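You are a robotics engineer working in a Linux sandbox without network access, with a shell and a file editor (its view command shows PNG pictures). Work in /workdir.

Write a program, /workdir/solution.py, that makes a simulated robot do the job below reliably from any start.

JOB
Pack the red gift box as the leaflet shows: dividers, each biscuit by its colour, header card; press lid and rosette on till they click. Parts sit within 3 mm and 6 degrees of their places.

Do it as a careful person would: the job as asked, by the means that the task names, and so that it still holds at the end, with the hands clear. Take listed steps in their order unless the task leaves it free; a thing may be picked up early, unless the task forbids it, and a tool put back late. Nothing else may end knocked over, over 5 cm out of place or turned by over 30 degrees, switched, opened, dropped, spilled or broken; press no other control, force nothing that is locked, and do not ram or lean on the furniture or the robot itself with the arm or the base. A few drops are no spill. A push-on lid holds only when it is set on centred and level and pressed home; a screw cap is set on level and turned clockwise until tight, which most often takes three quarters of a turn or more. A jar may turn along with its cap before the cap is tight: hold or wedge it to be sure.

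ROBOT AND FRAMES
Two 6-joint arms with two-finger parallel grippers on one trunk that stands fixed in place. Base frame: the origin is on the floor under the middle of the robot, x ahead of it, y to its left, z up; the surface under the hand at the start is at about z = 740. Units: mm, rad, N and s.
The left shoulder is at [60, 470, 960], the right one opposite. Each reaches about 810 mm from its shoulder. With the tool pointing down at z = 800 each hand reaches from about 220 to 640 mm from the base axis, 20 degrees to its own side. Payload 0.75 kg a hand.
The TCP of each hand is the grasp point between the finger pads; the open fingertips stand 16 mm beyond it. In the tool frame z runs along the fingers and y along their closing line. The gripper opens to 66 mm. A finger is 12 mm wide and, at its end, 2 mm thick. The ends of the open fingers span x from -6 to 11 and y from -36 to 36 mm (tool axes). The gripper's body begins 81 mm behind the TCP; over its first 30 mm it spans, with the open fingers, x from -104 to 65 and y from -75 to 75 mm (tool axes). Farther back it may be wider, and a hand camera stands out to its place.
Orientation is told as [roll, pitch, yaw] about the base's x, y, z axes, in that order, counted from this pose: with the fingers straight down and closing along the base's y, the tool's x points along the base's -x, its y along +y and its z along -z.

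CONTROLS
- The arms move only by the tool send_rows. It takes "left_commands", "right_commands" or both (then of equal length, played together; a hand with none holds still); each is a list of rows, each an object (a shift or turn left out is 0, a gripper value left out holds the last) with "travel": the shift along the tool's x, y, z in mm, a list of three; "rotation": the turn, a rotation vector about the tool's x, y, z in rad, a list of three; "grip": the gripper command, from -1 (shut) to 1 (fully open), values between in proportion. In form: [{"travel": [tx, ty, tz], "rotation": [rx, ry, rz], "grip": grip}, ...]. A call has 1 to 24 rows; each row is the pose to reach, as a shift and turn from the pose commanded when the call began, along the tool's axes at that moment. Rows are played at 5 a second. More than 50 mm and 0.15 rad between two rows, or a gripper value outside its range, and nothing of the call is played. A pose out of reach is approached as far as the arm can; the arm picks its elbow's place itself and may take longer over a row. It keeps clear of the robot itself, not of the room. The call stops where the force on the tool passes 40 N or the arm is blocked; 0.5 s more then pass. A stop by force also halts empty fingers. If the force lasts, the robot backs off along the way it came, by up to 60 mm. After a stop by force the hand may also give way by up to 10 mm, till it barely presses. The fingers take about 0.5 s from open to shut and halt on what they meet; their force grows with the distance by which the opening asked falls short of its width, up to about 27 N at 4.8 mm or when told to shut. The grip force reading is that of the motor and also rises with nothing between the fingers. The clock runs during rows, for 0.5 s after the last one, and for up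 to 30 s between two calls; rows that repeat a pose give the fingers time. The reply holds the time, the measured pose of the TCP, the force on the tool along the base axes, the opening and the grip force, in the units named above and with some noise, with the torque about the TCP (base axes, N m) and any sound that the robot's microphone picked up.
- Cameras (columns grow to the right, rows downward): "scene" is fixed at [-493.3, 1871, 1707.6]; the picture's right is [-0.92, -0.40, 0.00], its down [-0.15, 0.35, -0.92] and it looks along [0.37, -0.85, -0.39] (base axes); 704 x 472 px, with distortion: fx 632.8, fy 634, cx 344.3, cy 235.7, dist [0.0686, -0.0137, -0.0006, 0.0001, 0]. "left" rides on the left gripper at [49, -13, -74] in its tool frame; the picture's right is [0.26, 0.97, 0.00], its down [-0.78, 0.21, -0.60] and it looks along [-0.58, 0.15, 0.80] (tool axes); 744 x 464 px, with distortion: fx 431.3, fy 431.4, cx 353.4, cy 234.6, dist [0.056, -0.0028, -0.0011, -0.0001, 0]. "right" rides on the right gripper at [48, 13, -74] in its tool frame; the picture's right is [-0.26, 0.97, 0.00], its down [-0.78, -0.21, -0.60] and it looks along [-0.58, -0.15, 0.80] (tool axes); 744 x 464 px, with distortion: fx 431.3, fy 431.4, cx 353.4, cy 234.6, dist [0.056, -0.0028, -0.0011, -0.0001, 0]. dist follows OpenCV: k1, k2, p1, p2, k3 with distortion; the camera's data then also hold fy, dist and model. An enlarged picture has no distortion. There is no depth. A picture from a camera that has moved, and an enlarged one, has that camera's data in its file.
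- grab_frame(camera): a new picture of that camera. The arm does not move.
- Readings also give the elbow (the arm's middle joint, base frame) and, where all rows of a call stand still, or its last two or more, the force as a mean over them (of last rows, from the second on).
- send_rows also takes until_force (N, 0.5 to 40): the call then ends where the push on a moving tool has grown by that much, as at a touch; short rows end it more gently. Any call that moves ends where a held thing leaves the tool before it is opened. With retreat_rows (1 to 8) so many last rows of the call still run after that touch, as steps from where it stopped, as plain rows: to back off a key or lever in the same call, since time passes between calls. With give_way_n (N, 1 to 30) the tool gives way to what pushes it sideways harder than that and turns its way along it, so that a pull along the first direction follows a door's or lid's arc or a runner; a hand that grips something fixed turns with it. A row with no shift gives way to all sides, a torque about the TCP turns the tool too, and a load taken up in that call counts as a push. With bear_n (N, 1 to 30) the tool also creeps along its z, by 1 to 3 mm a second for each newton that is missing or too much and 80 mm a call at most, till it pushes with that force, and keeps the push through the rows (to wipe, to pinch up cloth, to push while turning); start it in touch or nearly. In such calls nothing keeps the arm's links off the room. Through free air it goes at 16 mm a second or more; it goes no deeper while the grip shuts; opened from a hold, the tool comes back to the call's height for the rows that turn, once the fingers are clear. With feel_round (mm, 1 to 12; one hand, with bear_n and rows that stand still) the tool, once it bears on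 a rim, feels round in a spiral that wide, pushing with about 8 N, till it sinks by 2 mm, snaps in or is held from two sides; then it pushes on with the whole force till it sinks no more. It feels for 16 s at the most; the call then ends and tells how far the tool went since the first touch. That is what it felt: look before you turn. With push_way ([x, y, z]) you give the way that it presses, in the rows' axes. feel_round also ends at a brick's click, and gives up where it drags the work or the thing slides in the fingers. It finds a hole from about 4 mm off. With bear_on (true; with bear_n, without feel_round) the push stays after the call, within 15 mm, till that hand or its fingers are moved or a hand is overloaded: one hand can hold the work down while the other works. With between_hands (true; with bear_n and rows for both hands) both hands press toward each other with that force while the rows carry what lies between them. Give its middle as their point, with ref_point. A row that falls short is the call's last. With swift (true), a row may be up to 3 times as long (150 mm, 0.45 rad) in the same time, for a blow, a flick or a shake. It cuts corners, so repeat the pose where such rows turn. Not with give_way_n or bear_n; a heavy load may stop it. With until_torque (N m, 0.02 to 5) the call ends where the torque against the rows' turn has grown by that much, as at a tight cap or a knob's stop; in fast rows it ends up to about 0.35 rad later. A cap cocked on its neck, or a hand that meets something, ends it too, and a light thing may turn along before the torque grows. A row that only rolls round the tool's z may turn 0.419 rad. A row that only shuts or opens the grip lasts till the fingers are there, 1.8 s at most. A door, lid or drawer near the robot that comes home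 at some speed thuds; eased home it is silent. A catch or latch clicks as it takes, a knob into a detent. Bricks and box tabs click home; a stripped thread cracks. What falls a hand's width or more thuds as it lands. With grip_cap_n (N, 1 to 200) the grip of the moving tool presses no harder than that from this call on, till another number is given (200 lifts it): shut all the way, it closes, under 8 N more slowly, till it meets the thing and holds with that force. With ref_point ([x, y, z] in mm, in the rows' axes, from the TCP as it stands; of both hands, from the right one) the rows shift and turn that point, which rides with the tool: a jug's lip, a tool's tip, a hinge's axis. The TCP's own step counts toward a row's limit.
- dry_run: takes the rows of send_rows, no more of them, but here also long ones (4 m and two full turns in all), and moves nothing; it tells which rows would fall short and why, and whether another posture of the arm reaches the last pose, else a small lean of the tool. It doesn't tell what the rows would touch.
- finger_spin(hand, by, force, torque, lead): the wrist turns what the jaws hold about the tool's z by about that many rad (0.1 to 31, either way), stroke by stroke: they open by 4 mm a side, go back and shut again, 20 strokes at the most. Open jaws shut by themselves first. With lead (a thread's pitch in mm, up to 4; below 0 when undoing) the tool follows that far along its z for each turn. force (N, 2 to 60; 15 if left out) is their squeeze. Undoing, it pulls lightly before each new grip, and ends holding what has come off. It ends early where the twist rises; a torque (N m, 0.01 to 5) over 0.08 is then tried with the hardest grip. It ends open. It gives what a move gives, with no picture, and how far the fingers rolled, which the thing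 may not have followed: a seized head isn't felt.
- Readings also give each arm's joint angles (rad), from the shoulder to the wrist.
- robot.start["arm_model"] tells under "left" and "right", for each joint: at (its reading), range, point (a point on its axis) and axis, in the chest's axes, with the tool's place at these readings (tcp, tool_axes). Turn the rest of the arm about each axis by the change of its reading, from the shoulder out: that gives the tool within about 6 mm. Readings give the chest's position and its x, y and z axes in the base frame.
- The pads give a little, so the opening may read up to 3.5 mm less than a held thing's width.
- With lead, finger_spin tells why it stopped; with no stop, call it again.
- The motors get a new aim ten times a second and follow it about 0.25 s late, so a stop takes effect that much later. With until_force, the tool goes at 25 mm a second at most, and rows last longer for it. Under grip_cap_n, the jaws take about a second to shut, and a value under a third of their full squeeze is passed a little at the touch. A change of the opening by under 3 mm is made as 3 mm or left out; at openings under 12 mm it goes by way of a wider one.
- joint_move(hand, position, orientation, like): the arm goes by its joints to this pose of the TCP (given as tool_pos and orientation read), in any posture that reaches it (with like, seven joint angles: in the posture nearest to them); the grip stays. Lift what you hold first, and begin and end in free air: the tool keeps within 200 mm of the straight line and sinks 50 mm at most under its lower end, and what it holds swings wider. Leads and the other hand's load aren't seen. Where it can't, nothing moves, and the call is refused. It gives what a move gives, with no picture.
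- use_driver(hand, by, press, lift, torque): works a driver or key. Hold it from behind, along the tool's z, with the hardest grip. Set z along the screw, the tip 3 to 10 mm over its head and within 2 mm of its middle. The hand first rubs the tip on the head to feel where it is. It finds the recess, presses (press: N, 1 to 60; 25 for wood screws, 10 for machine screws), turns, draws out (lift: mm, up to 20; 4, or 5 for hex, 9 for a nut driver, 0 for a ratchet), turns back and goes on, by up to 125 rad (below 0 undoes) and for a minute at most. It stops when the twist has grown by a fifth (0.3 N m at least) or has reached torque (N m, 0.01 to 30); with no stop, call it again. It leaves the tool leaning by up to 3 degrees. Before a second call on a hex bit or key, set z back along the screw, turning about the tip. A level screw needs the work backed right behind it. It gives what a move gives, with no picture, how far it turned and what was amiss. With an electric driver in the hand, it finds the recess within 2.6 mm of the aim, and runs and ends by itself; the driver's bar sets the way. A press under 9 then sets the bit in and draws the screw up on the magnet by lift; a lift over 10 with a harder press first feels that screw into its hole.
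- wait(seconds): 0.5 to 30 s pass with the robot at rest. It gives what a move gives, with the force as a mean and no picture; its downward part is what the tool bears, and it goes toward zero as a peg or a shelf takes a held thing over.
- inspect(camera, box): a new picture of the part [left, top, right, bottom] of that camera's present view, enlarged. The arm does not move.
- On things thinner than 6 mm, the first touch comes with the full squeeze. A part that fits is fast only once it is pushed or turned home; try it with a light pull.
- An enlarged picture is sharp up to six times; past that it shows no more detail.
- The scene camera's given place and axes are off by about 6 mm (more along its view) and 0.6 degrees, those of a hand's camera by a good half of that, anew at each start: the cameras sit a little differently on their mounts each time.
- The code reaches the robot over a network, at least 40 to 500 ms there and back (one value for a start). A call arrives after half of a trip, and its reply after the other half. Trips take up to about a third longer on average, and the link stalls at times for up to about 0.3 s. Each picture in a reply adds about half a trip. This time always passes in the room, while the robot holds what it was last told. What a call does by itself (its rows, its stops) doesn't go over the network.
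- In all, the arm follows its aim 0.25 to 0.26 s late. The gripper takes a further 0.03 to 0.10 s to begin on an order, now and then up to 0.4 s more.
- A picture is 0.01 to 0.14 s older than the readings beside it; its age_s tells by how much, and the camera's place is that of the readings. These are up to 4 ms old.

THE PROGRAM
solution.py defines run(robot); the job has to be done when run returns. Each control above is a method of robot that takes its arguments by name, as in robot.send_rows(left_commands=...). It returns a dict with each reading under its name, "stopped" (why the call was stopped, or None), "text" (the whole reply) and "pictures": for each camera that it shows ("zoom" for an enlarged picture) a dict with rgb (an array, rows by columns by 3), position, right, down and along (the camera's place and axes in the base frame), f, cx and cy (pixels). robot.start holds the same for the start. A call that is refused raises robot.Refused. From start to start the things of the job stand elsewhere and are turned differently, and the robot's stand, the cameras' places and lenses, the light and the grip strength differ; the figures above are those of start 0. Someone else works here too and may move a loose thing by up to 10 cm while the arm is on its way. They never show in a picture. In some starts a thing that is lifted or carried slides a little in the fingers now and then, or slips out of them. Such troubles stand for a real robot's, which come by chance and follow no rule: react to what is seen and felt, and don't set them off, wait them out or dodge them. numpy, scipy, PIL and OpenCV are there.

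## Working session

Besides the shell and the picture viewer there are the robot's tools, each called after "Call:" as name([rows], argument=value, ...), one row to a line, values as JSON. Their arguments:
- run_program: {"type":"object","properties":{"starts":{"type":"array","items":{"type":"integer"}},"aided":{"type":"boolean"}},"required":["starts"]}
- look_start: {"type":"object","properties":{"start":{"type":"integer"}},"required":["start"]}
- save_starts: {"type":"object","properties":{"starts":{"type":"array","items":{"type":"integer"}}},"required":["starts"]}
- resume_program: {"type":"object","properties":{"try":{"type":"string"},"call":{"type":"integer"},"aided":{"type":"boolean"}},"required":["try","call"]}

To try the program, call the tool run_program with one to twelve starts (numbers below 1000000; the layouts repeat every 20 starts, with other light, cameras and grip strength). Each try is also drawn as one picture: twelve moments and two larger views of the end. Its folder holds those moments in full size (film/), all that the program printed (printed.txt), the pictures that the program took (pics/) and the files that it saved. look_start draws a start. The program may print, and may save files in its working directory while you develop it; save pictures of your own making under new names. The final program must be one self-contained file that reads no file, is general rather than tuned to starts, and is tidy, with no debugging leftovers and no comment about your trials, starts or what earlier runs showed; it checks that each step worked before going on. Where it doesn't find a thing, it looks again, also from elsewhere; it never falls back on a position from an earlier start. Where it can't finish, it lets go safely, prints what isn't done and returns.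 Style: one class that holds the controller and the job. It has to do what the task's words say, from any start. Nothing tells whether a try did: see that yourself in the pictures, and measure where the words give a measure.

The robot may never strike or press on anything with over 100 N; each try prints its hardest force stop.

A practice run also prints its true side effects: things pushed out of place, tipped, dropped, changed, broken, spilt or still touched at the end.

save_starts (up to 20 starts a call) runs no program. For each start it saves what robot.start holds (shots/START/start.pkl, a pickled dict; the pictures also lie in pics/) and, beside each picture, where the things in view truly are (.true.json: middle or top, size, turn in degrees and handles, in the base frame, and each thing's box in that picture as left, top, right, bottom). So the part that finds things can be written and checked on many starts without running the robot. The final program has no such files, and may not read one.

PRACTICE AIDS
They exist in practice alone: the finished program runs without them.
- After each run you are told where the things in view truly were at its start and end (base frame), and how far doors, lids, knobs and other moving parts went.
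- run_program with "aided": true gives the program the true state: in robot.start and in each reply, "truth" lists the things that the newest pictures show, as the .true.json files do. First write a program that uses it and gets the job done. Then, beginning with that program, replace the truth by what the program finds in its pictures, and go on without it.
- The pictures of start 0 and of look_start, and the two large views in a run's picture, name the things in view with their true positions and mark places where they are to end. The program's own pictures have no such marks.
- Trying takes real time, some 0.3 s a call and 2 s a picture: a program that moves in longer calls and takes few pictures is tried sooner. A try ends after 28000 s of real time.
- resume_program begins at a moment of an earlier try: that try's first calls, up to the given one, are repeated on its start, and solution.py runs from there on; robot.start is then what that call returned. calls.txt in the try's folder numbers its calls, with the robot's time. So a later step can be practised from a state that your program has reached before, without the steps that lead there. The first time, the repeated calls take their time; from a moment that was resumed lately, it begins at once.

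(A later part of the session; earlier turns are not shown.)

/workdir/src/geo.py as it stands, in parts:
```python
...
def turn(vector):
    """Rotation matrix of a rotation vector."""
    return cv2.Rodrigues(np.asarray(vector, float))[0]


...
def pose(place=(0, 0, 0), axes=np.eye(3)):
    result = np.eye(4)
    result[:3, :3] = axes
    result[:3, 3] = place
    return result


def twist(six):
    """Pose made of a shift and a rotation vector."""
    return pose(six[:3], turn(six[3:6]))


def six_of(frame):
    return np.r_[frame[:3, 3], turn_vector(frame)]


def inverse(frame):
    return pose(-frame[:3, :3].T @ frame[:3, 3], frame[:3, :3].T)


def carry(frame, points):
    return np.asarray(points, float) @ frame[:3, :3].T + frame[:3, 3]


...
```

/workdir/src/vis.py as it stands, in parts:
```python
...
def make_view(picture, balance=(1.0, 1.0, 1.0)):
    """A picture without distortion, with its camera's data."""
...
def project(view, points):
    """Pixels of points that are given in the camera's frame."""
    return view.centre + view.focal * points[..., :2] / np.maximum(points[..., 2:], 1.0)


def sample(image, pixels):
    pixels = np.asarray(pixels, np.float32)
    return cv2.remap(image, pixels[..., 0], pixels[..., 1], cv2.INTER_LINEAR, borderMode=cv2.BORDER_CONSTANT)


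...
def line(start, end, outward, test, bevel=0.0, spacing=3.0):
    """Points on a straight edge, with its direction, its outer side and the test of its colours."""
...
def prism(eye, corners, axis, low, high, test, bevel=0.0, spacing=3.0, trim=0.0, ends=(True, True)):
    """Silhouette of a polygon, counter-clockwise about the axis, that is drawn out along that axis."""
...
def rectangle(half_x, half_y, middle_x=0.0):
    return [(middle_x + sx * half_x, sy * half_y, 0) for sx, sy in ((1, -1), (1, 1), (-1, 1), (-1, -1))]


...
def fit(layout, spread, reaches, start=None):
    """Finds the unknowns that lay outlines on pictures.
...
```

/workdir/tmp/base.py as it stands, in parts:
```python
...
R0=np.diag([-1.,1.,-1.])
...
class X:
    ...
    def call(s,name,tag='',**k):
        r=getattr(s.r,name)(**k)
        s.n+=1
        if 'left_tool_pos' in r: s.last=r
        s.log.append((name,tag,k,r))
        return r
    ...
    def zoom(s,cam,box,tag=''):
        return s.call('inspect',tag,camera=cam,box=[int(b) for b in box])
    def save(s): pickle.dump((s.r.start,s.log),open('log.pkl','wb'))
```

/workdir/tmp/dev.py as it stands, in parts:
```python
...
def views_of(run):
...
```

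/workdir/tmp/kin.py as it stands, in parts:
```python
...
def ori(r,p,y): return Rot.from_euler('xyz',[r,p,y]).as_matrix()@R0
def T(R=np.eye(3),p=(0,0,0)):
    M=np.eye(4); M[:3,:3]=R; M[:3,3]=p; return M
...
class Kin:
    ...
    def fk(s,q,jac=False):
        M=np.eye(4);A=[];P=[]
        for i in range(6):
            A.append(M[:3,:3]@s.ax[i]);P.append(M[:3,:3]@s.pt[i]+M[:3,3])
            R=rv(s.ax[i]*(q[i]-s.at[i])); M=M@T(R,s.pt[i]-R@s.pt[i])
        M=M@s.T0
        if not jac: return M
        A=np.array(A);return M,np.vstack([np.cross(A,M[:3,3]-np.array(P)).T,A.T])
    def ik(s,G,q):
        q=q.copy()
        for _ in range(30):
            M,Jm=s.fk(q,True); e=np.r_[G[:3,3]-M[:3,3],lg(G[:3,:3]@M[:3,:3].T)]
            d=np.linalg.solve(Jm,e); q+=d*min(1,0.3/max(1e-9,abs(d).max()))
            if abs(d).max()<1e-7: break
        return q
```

View /workdir/tmp/a.jpg

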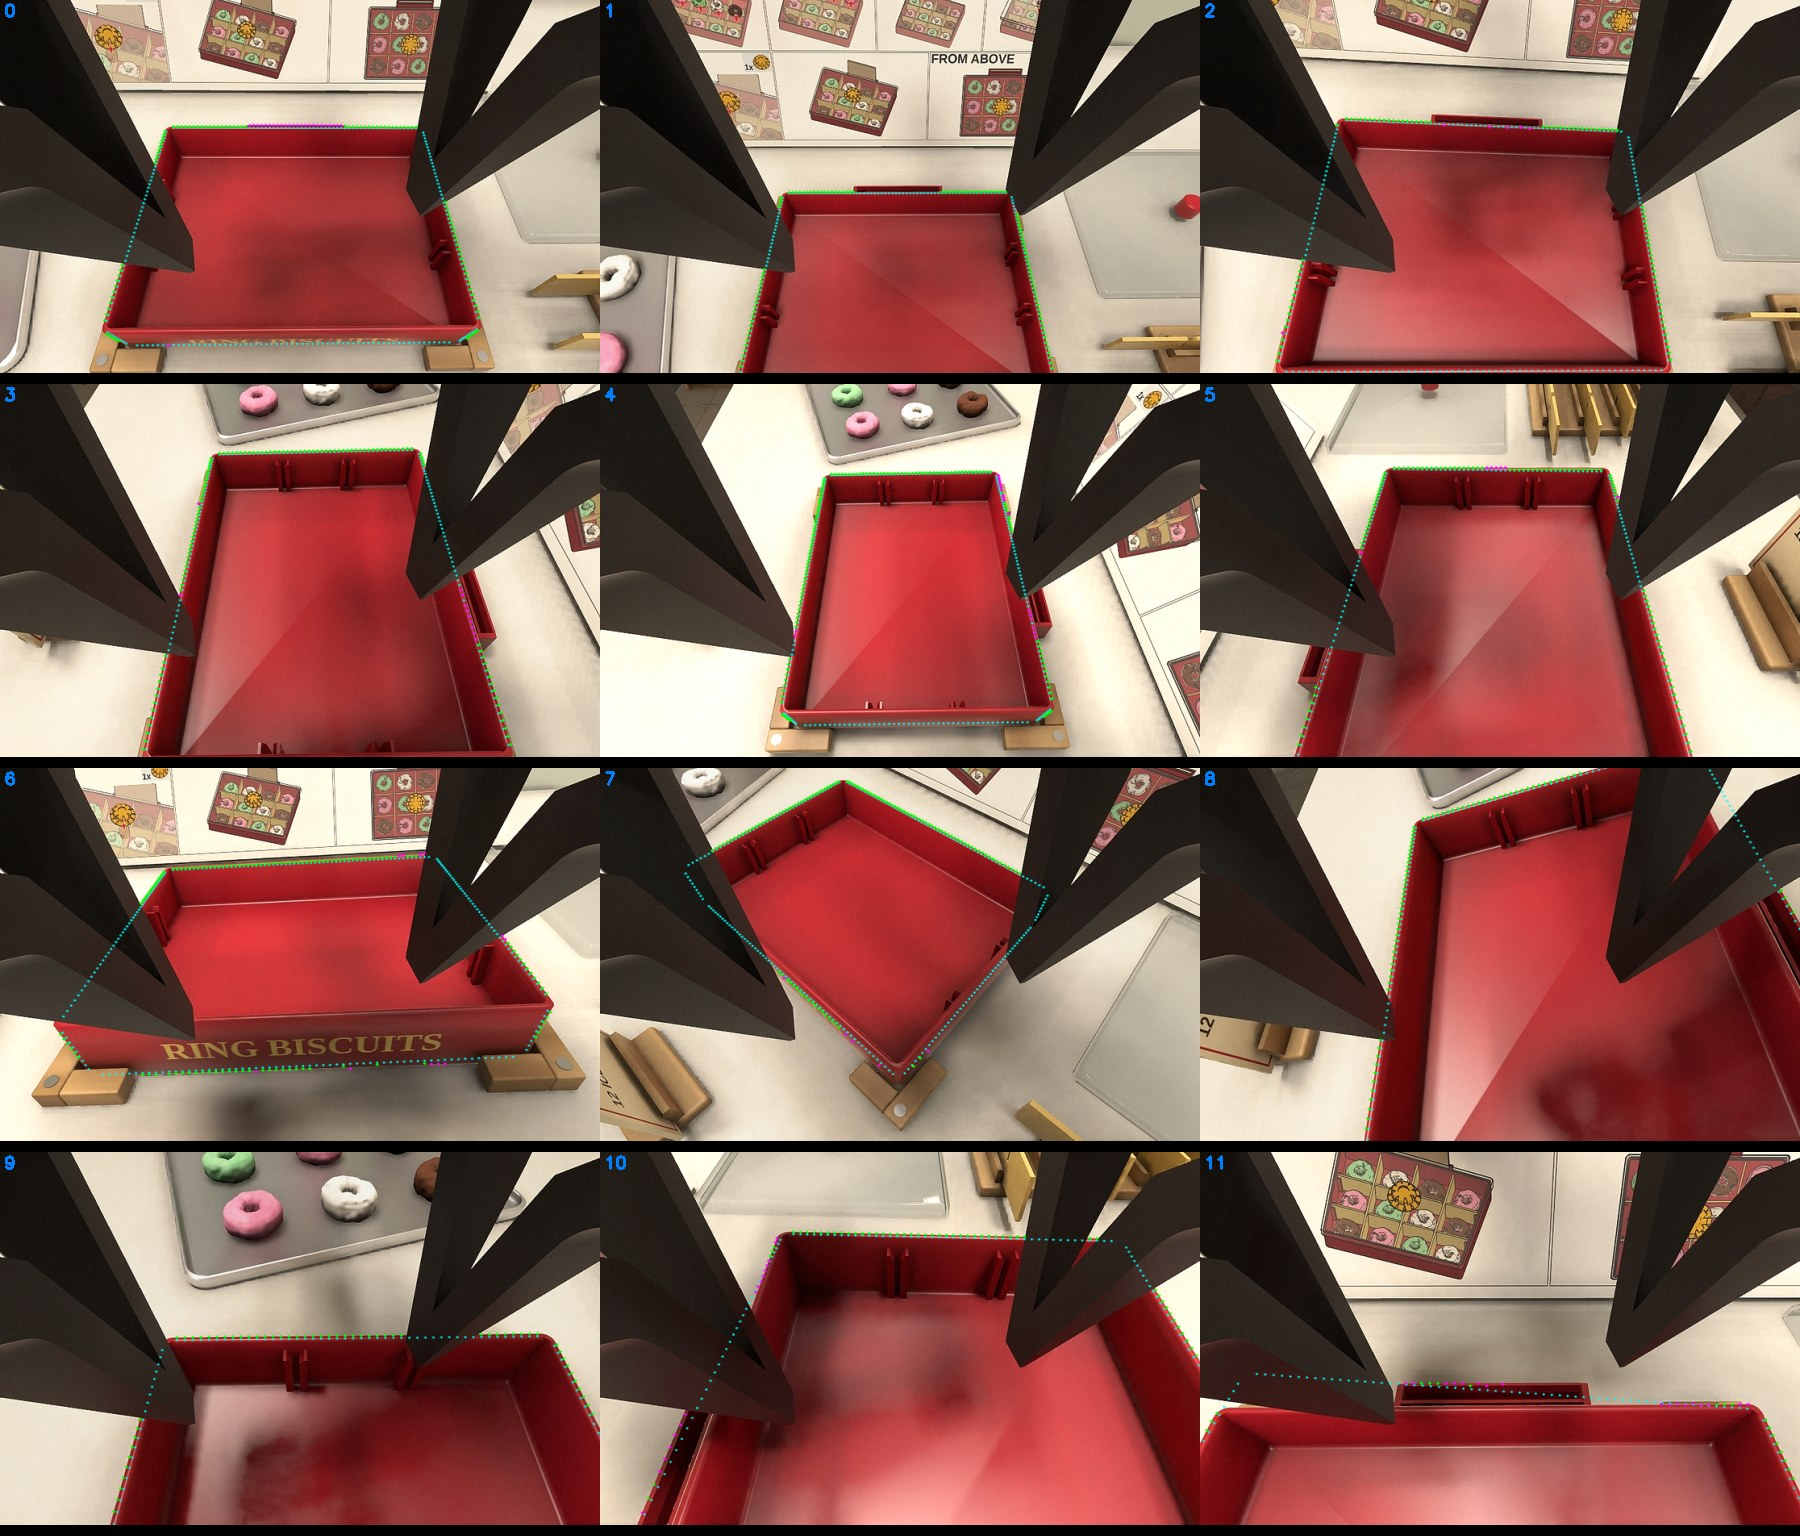

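```bash
cd /workdir; cat >> tmp/dev.py <<'E'
sys.path.insert(0,'/workdir/tmp')
import kin as K
def qof(k,h,r): return k.ik(K.T(K.ori(*r[h+'_orientation']),r[h+'_tool_pos']),np.array(r[h+'_joint angles'])[K.J])
E
cat > tmp/t.py <<'E'
exec(open('tmp/dev.py').read())
st,V=views_of(6)
k=K.Kin(st,'right')
for v in V: v.q=qof(k,'right',v.reading); v.tool=k.fk(v.q); v.mount=inverse(v.tool)@v.read
print(np.array([six_of(v.mount) for v in V]).mean(0)*[1,1,1,57.3,57.3,57.3],np.array([six_of(v.mount) for v in V]).std(0)*[1,1,1,57.3,57.3,57.3])
def box(A,B,H,r=1.0):
    def f(eye):
        E=prism(eye,rectangle(B-r,A-r),Z,r,H-r,red_edge,r,trim=3)
        for e in E:
            m=~((e.points[:,0]>B-3)&(abs(e.points[:,1])<44))
            e.points,e.along,e.outward=e.points[m],e.along[m],e.outward[m]
        return [e for e in E if len(e.points)]
    return f
ids=[0,6,7,8,9,10,11,12,13,14,16,18,20,22,23,24,27]
def lay(x):
    out=[]
    S=np.diag([1+x[0],1+x[1],1+x[2],1]); B=pose((455+x[3],-113+x[4],740),turn([0,0,x[5]]))
    for n,i in enumerate(ids):
        v=V[i]
        out.append((v,box(98,74,36),inverse(k.fk(v.q+x[6:12])@v.mount@twist(x[12:18])@twist(x[18+6*n:24+6*n]))@B@S))
    return out
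sp=[.03,.03,.1,10,10,.001]+[.03]*6+[3,3,3,.006,.006,.006]+[.7,.7,.7,.003,.003,.003]*len(ids)
r=fit(lay,sp,[15,8,4,2,1,1])
x=r.values; print('dims',(1+x[:3])*[74,98,36],x[3:5],'dq',x[6:12]*57.3,'mount',x[12:18]*[1,1,1,57,57,57]); print(np.sqrt(np.diag(r.doubt))[:3]*[74,98,36])
print(x[18:].reshape(-1,6)*[1,1,1,57,57,57]); print(r.hits)
L=lay(x)
pickle.dump({i:inverse(l[2]@np.diag([1/(1+x[0]),1/(1+x[1]),1/(1+x[2]),1])) for i,l in zip(ids,L)},open('tmp/cam6.pkl','wb'))
E
time python3 tmp/t.py
```

```text
[ 48.55  12.93 -73.54 -25.7  -33.33 100.78] [0.19 0.19 0.21 0.04 0.05 0.04]
dims [74.11 98.16 37.23] [-9.02  7.54] dq [-0.05  0.2  -0.39 -0.26 -0.38  1.21] mount [ 0.21 -4.02 -2.07 -0.19 -0.12 -0.04]
[0.18 0.22 0.15]
[[ 0.6   0.02  0.46  0.01 -0.02 -0.02]
 [ 0.14 -0.29  0.59  0.05  0.02 -0.06]
 [ 0.27  0.08 -0.01  0.04  0.   -0.03]
 [-0.42  0.15  0.5  -0.   -0.06 -0.01]
 [-0.05 -0.44  0.27 -0.11 -0.06 -0.01]
 [-0.18  0.3   0.44  0.04  0.07  0.01]
 [ 0.27  0.24  0.21 -0.13 -0.02 -0.06]
 [-0.16 -0.6  -2.52  0.12 -0.02 -0.04]
 [ 0.04  0.08 -0.04  0.   -0.03  0.03]
 [-0.32  0.29  0.23  0.01  0.02  0.01]
 [ 0.01  0.22 -0.05  0.03  0.01 -0.  ]
 [ 0.17  0.11 -0.36  0.02  0.06 -0.06]
 [ 0.42  0.19 -0.08 -0.05  0.1   0.01]
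 [ 0.01 -0.44 -0.05 -0.12  0.01  0.06]
 [-0.11 -0.03  0.3  -0.    0.04 -0.01]
 [-0.24  0.07 -0.08 -0.02 -0.05  0.06]
 [-0.45 -0.16  0.07  0.05 -0.1   0.12]]
[89, 96, 77, 110, 134, 105, 96, 78, 81, 57, 58, 29, 44, 97, 102, 14, 48]
real	0m11.927s
user	0m13.445s
sys	0m0.308s
```

```bash
cd /workdir; cat >> tmp/dev.py <<'E'
def ortho(view,cam,o,u,v,ur,vr,k=10,grid=5,gain=1):
    a=np.arange(ur[0],ur[1],1/k); b=np.arange(vr[1],vr[0],-1/k)
    A,B=np.meshgrid(a,b); P=np.array(o,float)+A[...,None]*np.array(u,float)+B[...,None]*np.array(v,float)
    im=np.clip(sample(view.rgb,project(view,carry(inverse(cam),P)))*gain,0,255).astype(np.uint8)[:,:,::-1].copy()
    for t in range(int(np.ceil(ur[0])),int(ur[1])):
        x=int(round((t-ur[0])*k)); cv2.line(im,(x,0),(x,10 if t%grid==0 else 4),(255,255,0))
        if t%grid==0:
            cv2.putText(im,str(t),(x-8,22),0,0.4,(255,255,0))
            for s in range(int(np.ceil(vr[0])),int(vr[1])):
                if s%grid==0: cv2.circle(im,(x,int(round((vr[1]-s)*k))),1,(255,255,0),-1)
    for t in range(int(np.ceil(vr[0])),int(vr[1])):
        y=int(round((vr[1]-t)*k)); cv2.line(im,(0,y),(10 if t%grid==0 else 4,y),(255,255,0))
        if t%grid==0: cv2.putText(im,str(t),(12,y+4),0,0.4,(255,255,0))
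    return im
def pack(rows,out='/workdir/tmp/a.jpg'):
    R=[]
    for r in rows:
        h=max(i.shape[0] for i in r); R.append(np.hstack([np.pad(i,((0,h-i.shape[0]+4),(0,4),(0,0))) for i in r]))
    w=max(i.shape[1] for i in R); cv2.imwrite(out,np.vstack([np.pad(i,((0,0),(0,w-i.shape[1]),(0,0))) for i in R]),[1,90])
E
cat > tmp/t.py <<'E'
exec(open('tmp/dev.py').read())
st,V=views_of(6); C=pickle.load(open('tmp/cam6.pkl','rb'))
pack([[ortho(V[14],C[14],(0,92,0),X,Z,(-35,35),(-3,40),gain=1.6),ortho(V[16],C[16],(0,-92,0),X,Z,(-35,35),(-3,40),gain=1.6)],
[ortho(V[15],C[14],(0,92,0),X,Z,(-35,-12),(-3,36),gain=2),ortho(V[21],C[20],(0,0,28),X,Y,(66,96),(-55,-20),gain=1.5),ortho(V[19],C[18],(0,0,28),Y,X,(-45,45),(66,96),gain=2)],
[ortho(V[21],C[20],(0,-39,0),X,Z,(66,96),(-3,40),gain=1.5),ortho(V[20],C[20],(0,0,28),Y,X,(-50,50),(66,96),gain=2)]])
E
python3 tmp/t.py
```

```text
(no output)
```

View /workdir/tmp/a.jpg

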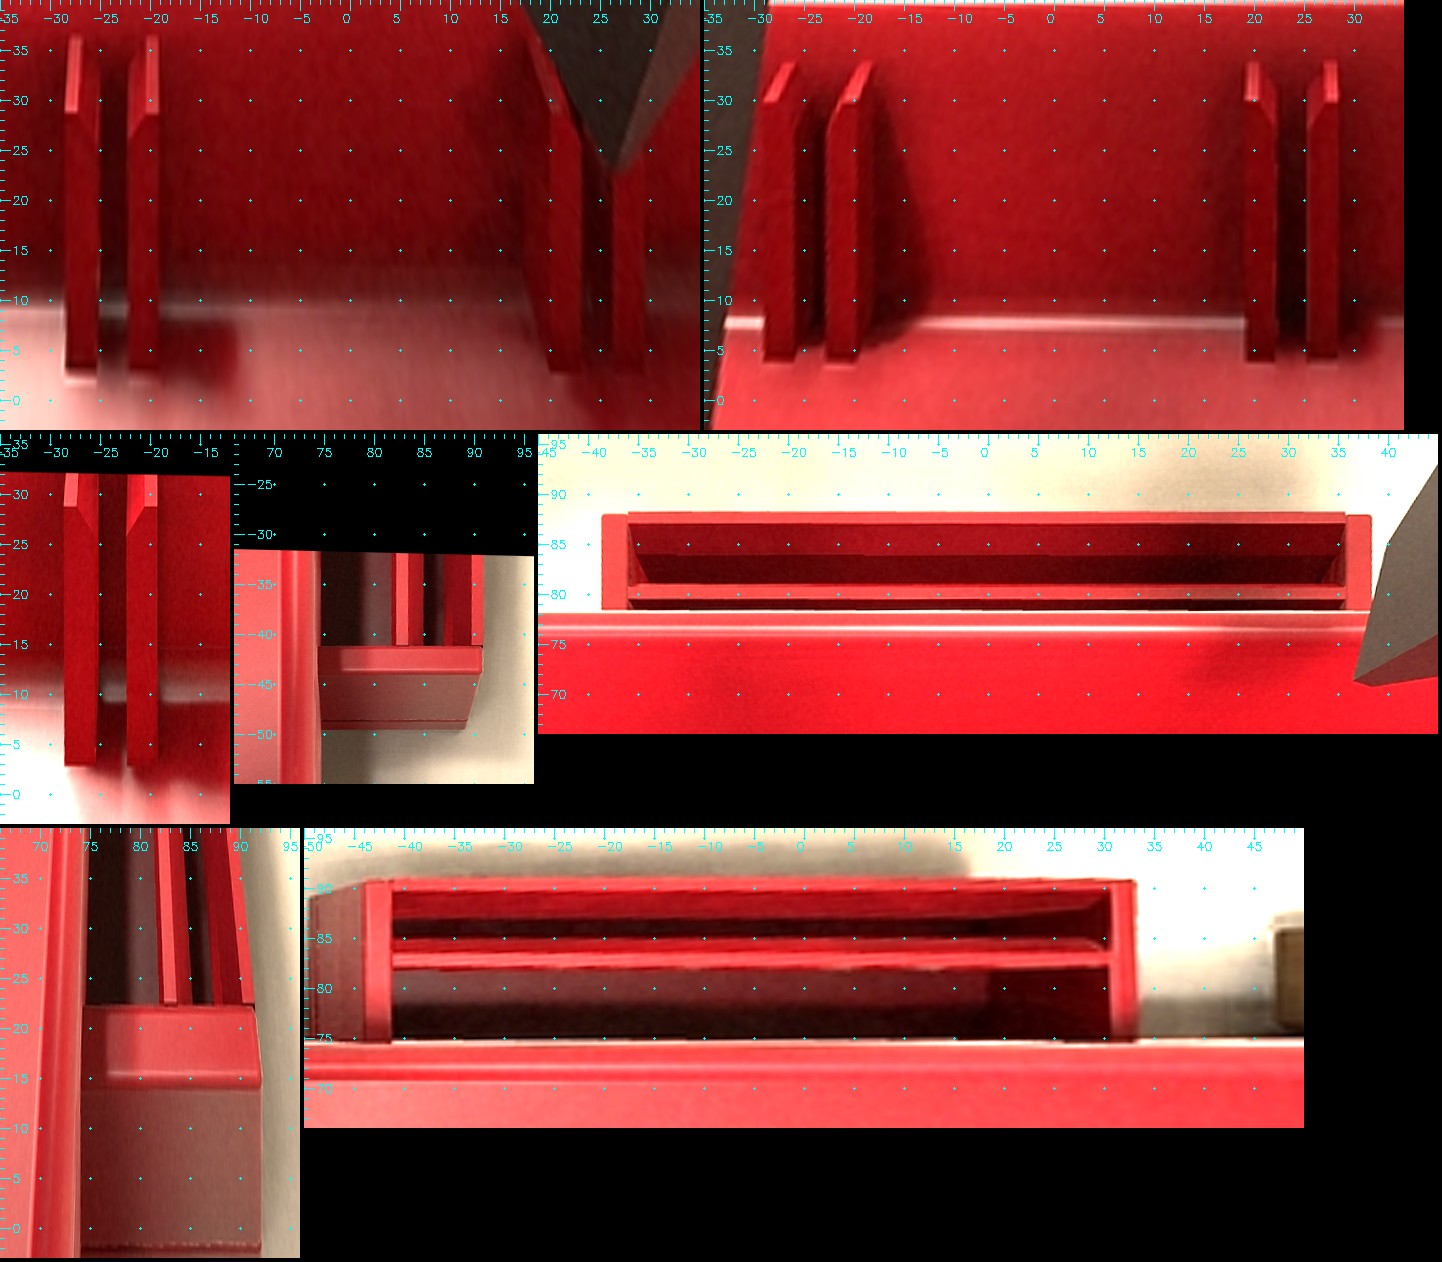

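```bash
cd /workdir; cat >> src/vis.py <<'E'
E
cat > tmp/t.py <<'E'
exec(open('tmp/dev.py').read())
from scipy.optimize import least_squares
def plate(L,H,t=2.0):
    return lambda eye: prism(eye,[(-L/2,0,H/2),(L/2,0,H/2),(L/2,0,-H/2),(-L/2,0,-H/2)],Y,-t/2,t/2,yellow_edge,trim=3)
def box(A=99,B=75,H=37.5,r=1.0):
    def f(eye):
        E=prism(eye,rectangle(B-r,A-r),Z,r,H-r,red_edge,r,trim=3)
        for e in E:
            m=~((e.points[:,0]>B-3)&(abs(e.points[:,1])<44))
            e.points,e.along,e.outward=e.points[m],e.along[m],e.outward[m]
        return [e for e in E if len(e.points)]
    return f
g=[(450,-55),(450,-105),(450,45),(450,-105),(450,-55),(450,-105),(550,-55),(500,-5),(500,-5),(450,-55),(450,-155),(450,-55),(500,-155),(450,45),(500,-55),(500,-5),(450,-55),(450,-155),(550,-5),(500,-5)]
ims=[]
for i in range(20):
    d=pickle.load(open(f'shots/{i}/start.pkl','rb'))
    th=json.load(open(f'shots/{i}/pics/000_scene.true.json'))['things']
    v=make_view(d['pictures']['scene']); w=make_view(d['pictures']['right'])
    def lay(x):
        B=pose((g[i][0]+x[12],g[i][1]+x[13],740),turn([0,0,x[14]]));o=[]
        for vv,t in((v,x[:6]),(w,x[6:12])):
            c=inverse(vv.read@twist(t))
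            o.append((vv,box(),c@B))
            for t in th[:5]:
                o.append((vv,lambda e,t=t:[q for q in plate(t['size'][0],28)(e) if q.outward[0,2]>=0],c@pose(t['centre'],turn([0,0,np.pi/2]))))
        return o
    r=fit(lay,[4,4,6,.007,.007,.007,4,4,4,.03,.03,.03,15,15,.02],[20,14,8,5,3,2])
    b=np.add(g[i],r.values[12:14])
    print(i,b,'yaw %.1f'%(r.values[14]*57.3),b-th[1]['centre'][:2],r.hits[0],r.hits[6],sum(r.hits[7:]),r.values[9:12]*57.3)
E
python3 tmp/t.py
cat tmp/base.py > solution.py; cat >> solution.py <<'E'
def run(robot):
    x=X(robot)
    def jm(p,o,h='right'): x.call('joint_move',hand=h,position=[float(a) for a in p],orientation=[float(a) for a in o]); x.call('wait',seconds=0.5)
    def full(h='right',tag=''): x.zoom(h,[0,0,744,464],tag)
    def grip(g,h='right'): x.call('send_rows','',**{h+'_commands':[dict(grip=g)]})
    t=robot.start['truth'][1]['centre']; B=np.array([t[0]+50,t[1]+245,760.])
    rng=np.random.default_rng(1)
    for h,o,sg in (('right','left',-1),('left','right',1)):
        jm([330,-sg*400,980],[0,0,0],o)
        S=np.array([60,sg*470,960.]); n=0
        c=robot.start['pictures'][h]; p0,R=np.array(robot.start[h+'_tool_pos']),ori(*robot.start[h+'_orientation'])
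        cp=R.T@(c['position']-p0); ca=R.T@c['along']; cd=R.T@c['down']
        while n<16:
            az=np.arctan2(B[1]-S[1],B[0]-S[0])
            R=Rot.from_euler('z',az).as_matrix()@Rot.from_euler('yx',[rng.uniform(-.6,.3),rng.uniform(-.4,.4)]).as_matrix()@Rot.from_euler('z',rng.uniform(-1.6,1.6)).as_matrix()@R0
            look=R@(ca-0.15*cd); look/=np.linalg.norm(look)
            p=B-look*rng.uniform(190,330)-R@cp
            w=p-200*R[:,2]
            if np.linalg.norm(w-S)>590 or p[2]<850 or p[0]>B[0]+10 or look[2]>-.45 or w[0]<200: continue
            try: jm(p,Rot.from_matrix(R@R0.T).as_euler('xyz'),h)
            except robot.Refused as e: print(e); continue
            full(h,'cal'); n+=1
        jm([400,sg*400,900],[0,0,0],h)
        for g in (1,0.3,-0.3,-0.8,-1): grip(g,h); full(h,'finger')
        grip(1,h)
    jm([300,100,830],[0,-1.0,-1.3],'left')
    for yaw in (0,1.57):
        jm([380,-220,860],[0,0,yaw],'right'); full('left','side')
        x.zoom('scene',[0,0,704,472],'side')
    x.save()
E
```

```text
0 [443.18 -69.32] yaw 0.0 [ 47.18 230.68] 134 108 73 [-0.51 -0.11  3.01]
1 [ 442.74 -104.36] yaw -0.2 [ 46.74 245.64] 129 111 136 [-1.13  0.06  1.43]
2 [448.58  41.22] yaw -1.2 [ 52.58 241.22] 141 104 23 [-1.53 -1.26  0.83]
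3 [ 442.78 -104.88] yaw -0.1 [ 46.78 245.12] 141 109 101 [-1.1  -0.08  1.35]
4 [445.93 -50.64] yaw -0.2 [ 49.93 249.36] 131 110 29 [-2.19  1.08  2.46]
5 [ 448.   -112.17] yaw -1.1 [ 52.   237.83] 121 110 7 [-1.93 -1.02  1.65]
6 [544.75 -54.96] yaw -0.0 [ 48.75 245.04] 105 113 110 [-1.45 -0.75  0.06]
7 [493.04   3.84] yaw 0.0 [ 47.04 253.84] 128 98 12 [0.66 2.06 3.27]
8 [492.65  10.06] yaw 0.9 [ 46.65 260.06] 113 38 16 [-0.6   0.09  4.03]
9 [443.06 -57.53] yaw 0.1 [ 47.06 242.47] 131 116 9 [ 2.22 -0.16 -0.23]
10 [ 441.93 -160.29] yaw 0.0 [ 45.93 239.71] 122 77 26 [-1.56  1.48 -4.24]
11 [444.23 -49.19] yaw 0.2 [ 48.23 250.81] 140 39 21 [-0.2   0.38  2.07]
12 [ 492.99 -154.55] yaw -0.1 [ 46.99 245.45] 147 106 130 [-2.56 -0.39 -0.22]
13 [445.03  40.86] yaw -0.4 [ 49.03 240.86] 130 97 23 [-1.65 -2.02  2.93]
14 [493.67 -53.48] yaw -0.5 [ 47.67 246.52] 108 127 50 [-1.16 -0.11  0.69]
15 [493.64  -6.3 ] yaw -0.2 [ 47.64 243.7 ] 174 31 21 [-0.92 -0.76  1.01]
16 [446.04 -60.72] yaw -0.4 [ 50.04 239.28] 175 18 24 [ 0.91 -1.75 -1.03]
17 [ 443.83 -149.98] yaw -0.4 [ 47.83 250.02] 142 119 46 [-2.3  -2.3   0.82]
18 [544.49  -3.82] yaw -0.2 [ 48.49 246.18] 165 126 51 [-1.29  0.31 -0.48]
19 [495.31  -1.38] yaw -0.2 [ 49.31 248.62] 153 79 79 [-2.3  -2.75 -3.08]
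```

Call:
run_program(starts=[2,4,7], aided=true)

```text
start 2: the program ran to its end; ended at 142 s after 136 calls; force stops 0; side effects: none; picture: runs/007_start2/film.png
truly, at the start (base frame, mm): long divider middle [364.0, -200.0, 762.0], turned -90.0 degrees; long divider middle [396.0, -200.0, 762.0], turned -90.0 degrees; short divider middle [268.0, -200.0, 762.0], turned -90.0 degrees; short divider middle [300.0, -200.0, 762.0], turned -90.0 degrees; short divider middle [332.0, -200.0, 762.0], turned -90.0 degrees; iced biscuit middle [372.0, 402.0, 752.0], turned -127.0 degrees; iced biscuit middle [331.0, 259.0, 752.0], turned -33.0 degrees; iced biscuit middle [318.0, 324.0, 752.0], turned -16.0 degrees; iced biscuit middle [294.0, 458.0, 752.0], turned 46.0 degrees; iced biscuit middle [386.0, 338.0, 752.0], turned 37.0 degrees; iced biscuit middle [360.0, 466.0, 752.0], turned 174.0 degrees; iced biscuit middle [307.0, 389.0, 752.0], turned -34.0 degrees; iced biscuit middle [449.0, 348.0, 752.0], turned -81.0 degrees; iced biscuit middle [439.0, 412.0, 752.0], turned 138.0 degrees; iced biscuit middle [394.0, 268.0, 752.0], turned -102.0 degrees; iced biscuit middle [461.0, 281.0, 752.0], turned -110.0 degrees
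truly, at the end (base frame, mm): long divider middle [364.0, -200.0, 762.0], turned -90.0 degrees; long divider middle [396.0, -200.0, 762.0], turned -90.0 degrees; short divider middle [268.0, -200.0, 762.0], turned -90.0 degrees; short divider middle [300.0, -200.0, 762.0], turned -90.0 degrees; short divider middle [332.0, -200.0, 762.0], turned -90.0 degrees; iced biscuit middle [372.0, 402.0, 752.0], turned -127.0 degrees; iced biscuit middle [331.0, 259.0, 752.0], turned -33.0 degrees; iced biscuit middle [318.0, 324.0, 752.0], turned -16.0 degrees; iced biscuit middle [294.0, 458.0, 752.0], turned 46.0 degrees; iced biscuit middle [386.0, 338.0, 752.0], turned 37.0 degrees; iced biscuit middle [360.0, 466.0, 752.0], turned 174.0 degrees; iced biscuit middle [307.0, 389.0, 752.0], turned -34.0 degrees; iced biscuit middle [449.0, 348.0, 752.0], turned -81.0 degrees; iced biscuit middle [439.0, 412.0, 752.0], turned 138.0 degrees; iced biscuit middle [394.0, 268.0, 752.0], turned -102.0 degrees; iced biscuit middle [461.0, 281.0, 752.0], turned -110.0 degrees

start 4: the program ran to its end; ended at 166 s after 136 calls; force stops 0; side effects: none; picture: runs/007_start4/film.png
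truly, at the start (base frame, mm): long divider middle [364.0, -300.0, 762.0], turned -90.0 degrees; long divider middle [396.0, -300.0, 762.0], turned -90.0 degrees; short divider middle [268.0, -300.0, 762.0], turned -90.0 degrees; short divider middle [300.0, -300.0, 762.0], turned -90.0 degrees; short divider middle [332.0, -300.0, 762.0], turned -90.0 degrees; iced biscuit middle [353.0, 272.0, 752.0], turned -130.0 degrees; iced biscuit middle [306.0, 132.0, 752.0], turned -35.0 degrees; iced biscuit middle [295.0, 197.0, 752.0], turned -18.0 degrees; iced biscuit middle [277.0, 332.0, 752.0], turned 43.0 degrees; iced biscuit middle [364.0, 208.0, 752.0], turned 35.0 degrees; iced biscuit middle [344.0, 337.0, 752.0], turned 172.0 degrees; iced biscuit middle [287.0, 262.0, 752.0], turned -37.0 degrees; iced biscuit middle [427.0, 215.0, 752.0], turned -84.0 degrees; iced biscuit middle [421.0, 279.0, 752.0], turned 136.0 degrees; iced biscuit middle [369.0, 138.0, 752.0], turned -105.0 degrees; iced biscuit middle [436.0, 147.0, 752.0], turned -112.0 degrees
truly, at the end (base frame, mm): long divider middle [364.0, -300.0, 762.0], turned -90.0 degrees; long divider middle [396.0, -300.0, 762.0], turned -90.0 degrees; short divider middle [268.0, -300.0, 762.0], turned -90.0 degrees; short divider middle [300.0, -300.0, 762.0], turned -90.0 degrees; short divider middle [332.0, -300.0, 762.0], turned -90.0 degrees; iced biscuit middle [353.0, 272.0, 752.0], turned -130.0 degrees; iced biscuit middle [306.0, 132.0, 752.0], turned -35.0 degrees; iced biscuit middle [295.0, 197.0, 752.0], turned -18.0 degrees; iced biscuit middle [277.0, 332.0, 752.0], turned 43.0 degrees; iced biscuit middle [364.0, 208.0, 752.0], turned 35.0 degrees; iced biscuit middle [344.0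, 337.0, 752.0], turned 172.0 degrees; iced biscuit middle [287.0, 262.0, 752.0], turned -37.0 degrees; iced biscuit middle [427.0, 215.0, 752.0], turned -84.0 degrees; iced biscuit middle [421.0, 279.0, 752.0], turned 136.0 degrees; iced biscuit middle [369.0, 138.0, 752.0], turned -105.0 degrees; iced biscuit middle [436.0, 147.0, 752.0], turned -112.0 degrees

start 7: the program ran to its end; ended at 144 s after 136 calls; force stops 0; side effects: none; picture: runs/007_start7/film.png
truly, at the start (base frame, mm): long divider middle [414.0, -250.0, 762.0], turned -90.0 degrees; long divider middle [446.0, -250.0, 762.0], turned -90.0 degrees; short divider middle [318.0, -250.0, 762.0], turned -90.0 degrees; short divider middle [350.0, -250.0, 762.0], turned -90.0 degrees; short divider middle [382.0, -250.0, 762.0], turned -90.0 degrees; iced biscuit middle [501.0, 345.0, 752.0], turned -136.0 degrees; iced biscuit middle [440.0, 210.0, 752.0], turned -41.0 degrees; iced biscuit middle [436.0, 276.0, 752.0], turned -24.0 degrees; iced biscuit middle [431.0, 412.0, 752.0], turned 38.0 degrees; iced biscuit middle [506.0, 280.0, 752.0], turned 29.0 degrees; iced biscuit middle [498.0, 411.0, 752.0], turned 166.0 degrees; iced biscuit middle [435.0, 342.0, 752.0], turned -43.0 degrees; iced biscuit middle [569.0, 281.0, 752.0], turned -89.0 degrees; iced biscuit middle [569.0, 346.0, 752.0], turned 130.0 degrees; iced biscuit middle [504.0, 210.0, 752.0], turned -110.0 degrees; iced biscuit middle [572.0, 213.0, 752.0], turned -118.0 degrees
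truly, at the end (base frame, mm): long divider middle [414.0, -250.0, 762.0], turned -90.0 degrees; long divider middle [446.0, -250.0, 762.0], turned -90.0 degrees; short divider middle [318.0, -250.0, 762.0], turned -90.0 degrees; short divider middle [350.0, -250.0, 762.0], turned -90.0 degrees; short divider middle [382.0, -250.0, 762.0], turned -90.0 degrees; iced biscuit middle [501.0, 345.0, 752.0], turned -136.0 degrees; iced biscuit middle [440.0, 210.0, 752.0], turned -41.0 degrees; iced biscuit middle [436.0, 276.0, 752.0], turned -24.0 degrees; iced biscuit middle [431.0, 412.0, 752.0], turned 38.0 degrees; iced biscuit middle [506.0, 280.0, 752.0], turned 29.0 degrees; iced biscuit middle [498.0, 411.0, 752.0], turned 166.0 degrees; iced biscuit middle [435.0, 342.0, 752.0], turned -43.0 degrees; iced biscuit middle [569.0, 281.0, 752.0], turned -89.0 degrees; iced biscuit middle [569.0, 346.0, 752.0], turned 130.0 degrees; iced biscuit middle [504.0, 210.0, 752.0], turned -110.0 degrees; iced biscuit middle [572.0, 213.0, 752.0], turned -118.0 degrees
```

```bash
cd /workdir; cat >> tmp/dev.py <<'E'
def box_model(A=99,B=75,H=37.5,r=1.0):
    def f(eye):
        E=prism(eye,rectangle(B-r,A-r),Z,r,H-r,red_edge,r,trim=3)
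        for e in E:
            m=~((e.points[:,0]>B-3)&(abs(e.points[:,1])<44))
            e.points,e.along,e.outward=e.points[m],e.along[m],e.outward[m]
        return [e for e in E if len(e.points)]
    return f
def load_log(path):
    st,log=pickle.load(open(path+'/log.pkl','rb'))
    V=[];last=st
    for n,t,a,r in log:
        if 'left_tool_pos' in r: last=r
        if n=='inspect':
            v=make_view(r['pictures']['zoom']); v.reading=last; v.cam=a['camera']; v.box=a['box']; v.tag=t; V.append(v)
    return st,V
E
cat > tmp/t.py <<'E'
exec(open('tmp/dev.py').read())
from scipy.optimize import least_squares
D=[]
for s in (2,4,7):
    st,V=load_log(f'runs/007_start{s}')
    t=st['truth'][1]['centre']; B=pose((t[0]+48,t[1]+245,740))
    for h in ('right','left'):
        k=K.Kin(st,h); W=[v for v in V if v.cam==h and v.tag=='cal']
        M=np.mean([six_of(inverse(k.fk(qof(k,h,v.reading)))@v.read) for v in W],0); print(s,h,M); M=twist(M)
        for v in W: v.q=k.ik(v.read@inverse(M),qof(k,h,v.reading))
        # coarse common model first
        def lay(x): return [(v,box_model(),inverse(k.fk(v.q+x[:6])@M@twist(x[6:]))@B) for v in W]
        r=fit(lay,[.03]*6+[3,3,3,.006,.006,.006],[25,18,12,8,4,2]); O=[]
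        for v,l in zip(W,lay(r.values)):
            c=B@inverse(l[2])
            f=fit(lambda x:[(v,box_model(),inverse(c@twist(x))@B)],[10,10,10,.05,.05,.05],[4,2,1,1])
            if f.hits[0]>60: O.append((v.q,c@twist(f.values),f.doubt,np.array(v.reading[h+'_ft_force'])))
        D.append((s,h,k,M,O)); print(len(O),r.values[:6]*57.3,r.values[6:]*[1,1,1,57,57,57])
pickle.dump(D,open('tmp/cal.pkl','wb'))
E
python3 tmp/t.py
cat > tmp/t2.py <<'E'
exec(open('tmp/dev.py').read())
from scipy.optimize import least_squares
D=pickle.load(open('tmp/cal.pkl','rb'))
def grav(k,q):
    M,Jm=k.fk(q,True); return Jm[2]/500
for mode in ('off','off+scale','sag+scale','sag+gain+scale'):
  print(mode)
  for s,h,k,M,O in D:
    def res(x,raw=False):
        o=[]
        for q,c,P,F in O:
            qq=q+x[:6]
            if 'sag' in mode: qq=qq+x[12:18]*grav(k,q)
            if 'gain' in mode: qq=qq+x[21:27]*(q-k.at)
            c=c.copy()
            if 'scale' in mode: b=np.array([470,-20,777.]); c[:3,3]=b+(c[:3,3]-b)*(1+x[18])
            c[:3,3]+=[x[19],x[20],0]
            e=six_of(inverse(k.fk(qq)@M@twist(x[6:12]))@c)
            o.append(e if raw else np.linalg.solve(np.linalg.cholesky(P+np.diag([.2]*3+[.0007]*3)**2),e))
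        return np.array(o) if raw else np.r_[np.concatenate(o),x/np.r_[[.05]*6,3,3,3,[.01]*3,[.03]*6,.02,2,2,[.02]*6]]
    r=least_squares(res,np.zeros(27),x_scale='jac',loss='soft_l1'); x=r.x
    print(s,h,'cost %.0f'%r.cost,'dq',x[:6]*57.3,'sag',x[13:17]*57.3,'sc %.4f'%x[18],x[19:21],'gain',x[21:]*57.3 if 'gain' in mode else '', 'mount',x[6:12]*[1,1,1,57,57,57] if mode=='sag+scale' else '')
E
python3 tmp/t2.py
```

```text
2 right [ 48.61  12.97 -73.29  -0.45  -0.58   1.76]
16 [ 0.02 -0.07 -0.14 -0.02 -0.26  0.21] [-1.1  -0.71 -1.61 -0.48  0.12  0.12]
2 left [ 48.02 -12.9  -73.79  -0.54  -0.42   1.26]
16 [-0.11 -0.09  0.02  0.13 -0.15  0.02] [ 1.65 -2.06 -1.51 -0.6  -0.42 -0.34]
4 right [ 48.73  12.89 -73.59  -0.45  -0.58   1.76]
16 [ 0.8   0.23 -0.34 -1.11 -1.19  2.21] [-2.24  0.24 -7.79 -0.18  0.18  0.28]
4 left [ 48.26 -12.58 -73.14  -0.54  -0.42   1.26]
16 [-0.85  0.64 -1.37  1.26  2.57  0.75] [  3.81  -3.92 -11.41  -0.35  -0.26  -0.28]
7 right [ 48.72  13.06 -73.31  -0.45  -0.58   1.76]
16 [-0.72  0.    0.16  2.92 -1.65  1.07] [ 2.55  1.15 -8.24 -0.63 -0.2  -0.13]
7 left [ 48.13 -12.3  -73.53  -0.54  -0.42   1.26]
16 [-0.39  0.01 -0.42 -0.62  1.95 -1.33] [ 5.75  0.39 -6.39 -0.18 -0.42 -0.32]
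off
2 right cost 90 dq [ 0.08 -0.02 -0.2   0.   -0.17  0.24] sag [ 0. -0. -0. -0.] sc 0.0000 [-0.88  0.26] gain  mount 
2 left cost 106 dq [ 0.12 -0.03 -0.04  0.18 -0.12  0.3 ] sag [-0. -0.  0. -0.] sc 0.0000 [-1.9  -1.75] gain  mount 
4 right cost 161 dq [ 0.21  0.38 -0.65 -1.18 -1.18  1.69] sag [ 0.  0. -0. -0.] sc 0.0000 [ 5.92 -2.36] gain  mount 
4 left cost 139 dq [ 0.02  0.17 -0.53  1.49  2.44  1.49] sag [-0. -0. -0. -0.] sc -0.0000 [-11.31  -2.76] gain  mount 
7 right cost 178 dq [-1.28 -0.05 -0.19  2.95 -1.83  0.48] sag [ 0. -0.  0. -0.] sc 0.0000 [8.18 0.14] gain  mount 
7 left cost 110 dq [ 0.33  0.15 -0.18 -0.39  2.34 -0.66] sag [-0.  0. -0. -0.] sc -0.0000 [-10.78  -1.58] gain  mount 
off+scale
2 right cost 84 dq [ 0.07 -0.03 -0.21 -0.   -0.17  0.25] sag [-0. -0. -0. -0.] sc -0.0096 [-1.09  0.76] gain  mount 
2 left cost 103 dq [ 0.15 -0.09  0.01  0.19 -0.13  0.32] sag [-0.  0.  0. -0.] sc -0.0093 [-2.45 -1.15] gain  mount 
4 right cost 161 dq [ 0.21  0.36 -0.63 -1.17 -1.18  1.69] sag [ 0.  0. -0.  0.] sc -0.0027 [ 5.83 -2.46] gain  mount 
4 left cost 137 dq [ 0.08  0.15 -0.52  1.5   2.43  1.54] sag [-0. -0. -0.  0.] sc -0.0080 [-12.03  -3.32] gain  mount 
7 right cost 175 dq [-1.33 -0.07 -0.2   2.91 -1.8   0.45] sag [-0.  0. -0. -0.] sc -0.0127 [ 8.93 -0.09] gain  mount 
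7 left cost 105 dq [ 0.36  0.09 -0.17 -0.39  2.35 -0.64] sag [-0.  0. -0.  0.] sc -0.0151 [-10.79  -1.32] gain  mount 
sag+scale
2 right cost 83 dq [ 0.12 -0.04 -0.43 -0.   -0.14  0.29] sag [ 0.01 -0.45  0.06  0.72] sc -0.0093 [-1.73  0.66] gain  mount [-0.78 -1.11 -0.22 -0.58  0.1   0.12]
2 left cost 103 dq [ 0.13  0.22 -0.17  0.2  -0.08  0.3 ] sag [ 0.2  -0.08  0.1   0.16] sc -0.0100 [-2.07 -1.32] gain  mount [ 0.49 -1.98  0.42 -0.59 -0.29 -0.25]
4 right cost 156 dq [ 0.33 -0.63  0.41 -1.18 -1.32  1.84] sag [-0.75  0.99 -0.16 -0.22] sc -0.0033 [ 3.69 -3.25] gain  mount [-2.14 -0.05 -6.87 -0.19  0.09  0.24]
4 left cost 133 dq [-0.03  0.39  0.09  1.56  2.33  1.38] sag [ 0.17  1.23 -0.15 -2.02] sc -0.0105 [-10.82  -3.81] gain  mount [ 1.55 -4.18 -8.91 -0.33 -0.05 -0.16]
7 right cost 164 dq [-1.25 -1.23  1.26  2.93 -1.92  0.53] sag [-0.87  1.72 -0.17 -0.95] sc -0.0057 [ 7.05 -0.62] gain  mount [ 1.5   1.15 -3.01 -0.25 -0.11 -0.11]
7 left cost 102 dq [ 0.34  1.13 -0.86 -0.39  2.52 -0.65] sag [ 0.58 -0.29  0.7   0.45] sc -0.0169 [-9.75 -2.09] gain  mount [ 2.83  2.41 -7.41 -0.21 -0.12 -0.14]
sag+gain+scale
2 right cost 81 dq [ 0.08 -0.05  0.07  0.   -0.46  0.21] sag [ 0.09 -0.39 -0.56  0.61] sc -0.0175 [-2.14  0.47] gain [-0.18 -0.47 -0.43  0.17 -0.24 -0.05] mount 
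2 left cost 100 dq [ 0.22  0.45 -0.29  0.2  -0.35  0.27] sag [ 0.3  -0.41 -0.1   0.56] sc -0.0158 [-2.49 -0.89] gain [-0.12 -0.33 -0.31  0.05 -0.23 -0.05] mount 
4 right cost 146 dq [-0.02  1.29 -0.82 -1.22 -1.78  1.51] sag [-0.04  0.22 -1.33  1.27] sc -0.0191 [ 6.13 -1.66] gain [-1.22 -0.72 -0.52  0.69 -0.39 -0.25] mount 
4 left cost 132 dq [-0.01  0.88 -0.1   1.54  2.1   1.36] sag [ 0.61  0.61 -0.74 -2.46] sc -0.0188 [-11.57  -3.06] gain [-0.28 -0.16 -0.29  0.14  0.   -0.03] mount 
7 right cost 158 dq [-1.33  0.64 -0.11  2.93 -2.29  0.38] sag [0.17 0.3  0.74 0.26] sc -0.0150 [7.99 0.33] gain [-0.75 -0.26 -0.48 -0.19 -0.44 -0.13] mount 
7 left cost 99 dq [ 0.38  1.69 -1.04 -0.4   2.36 -0.77] sag [ 0.47  0.14  0.19 -0.07] sc -0.0245 [-8.6  -2.57] gain [-0.55 -0.42 -0.16  0.28  0.03 -0.09] mount 
```

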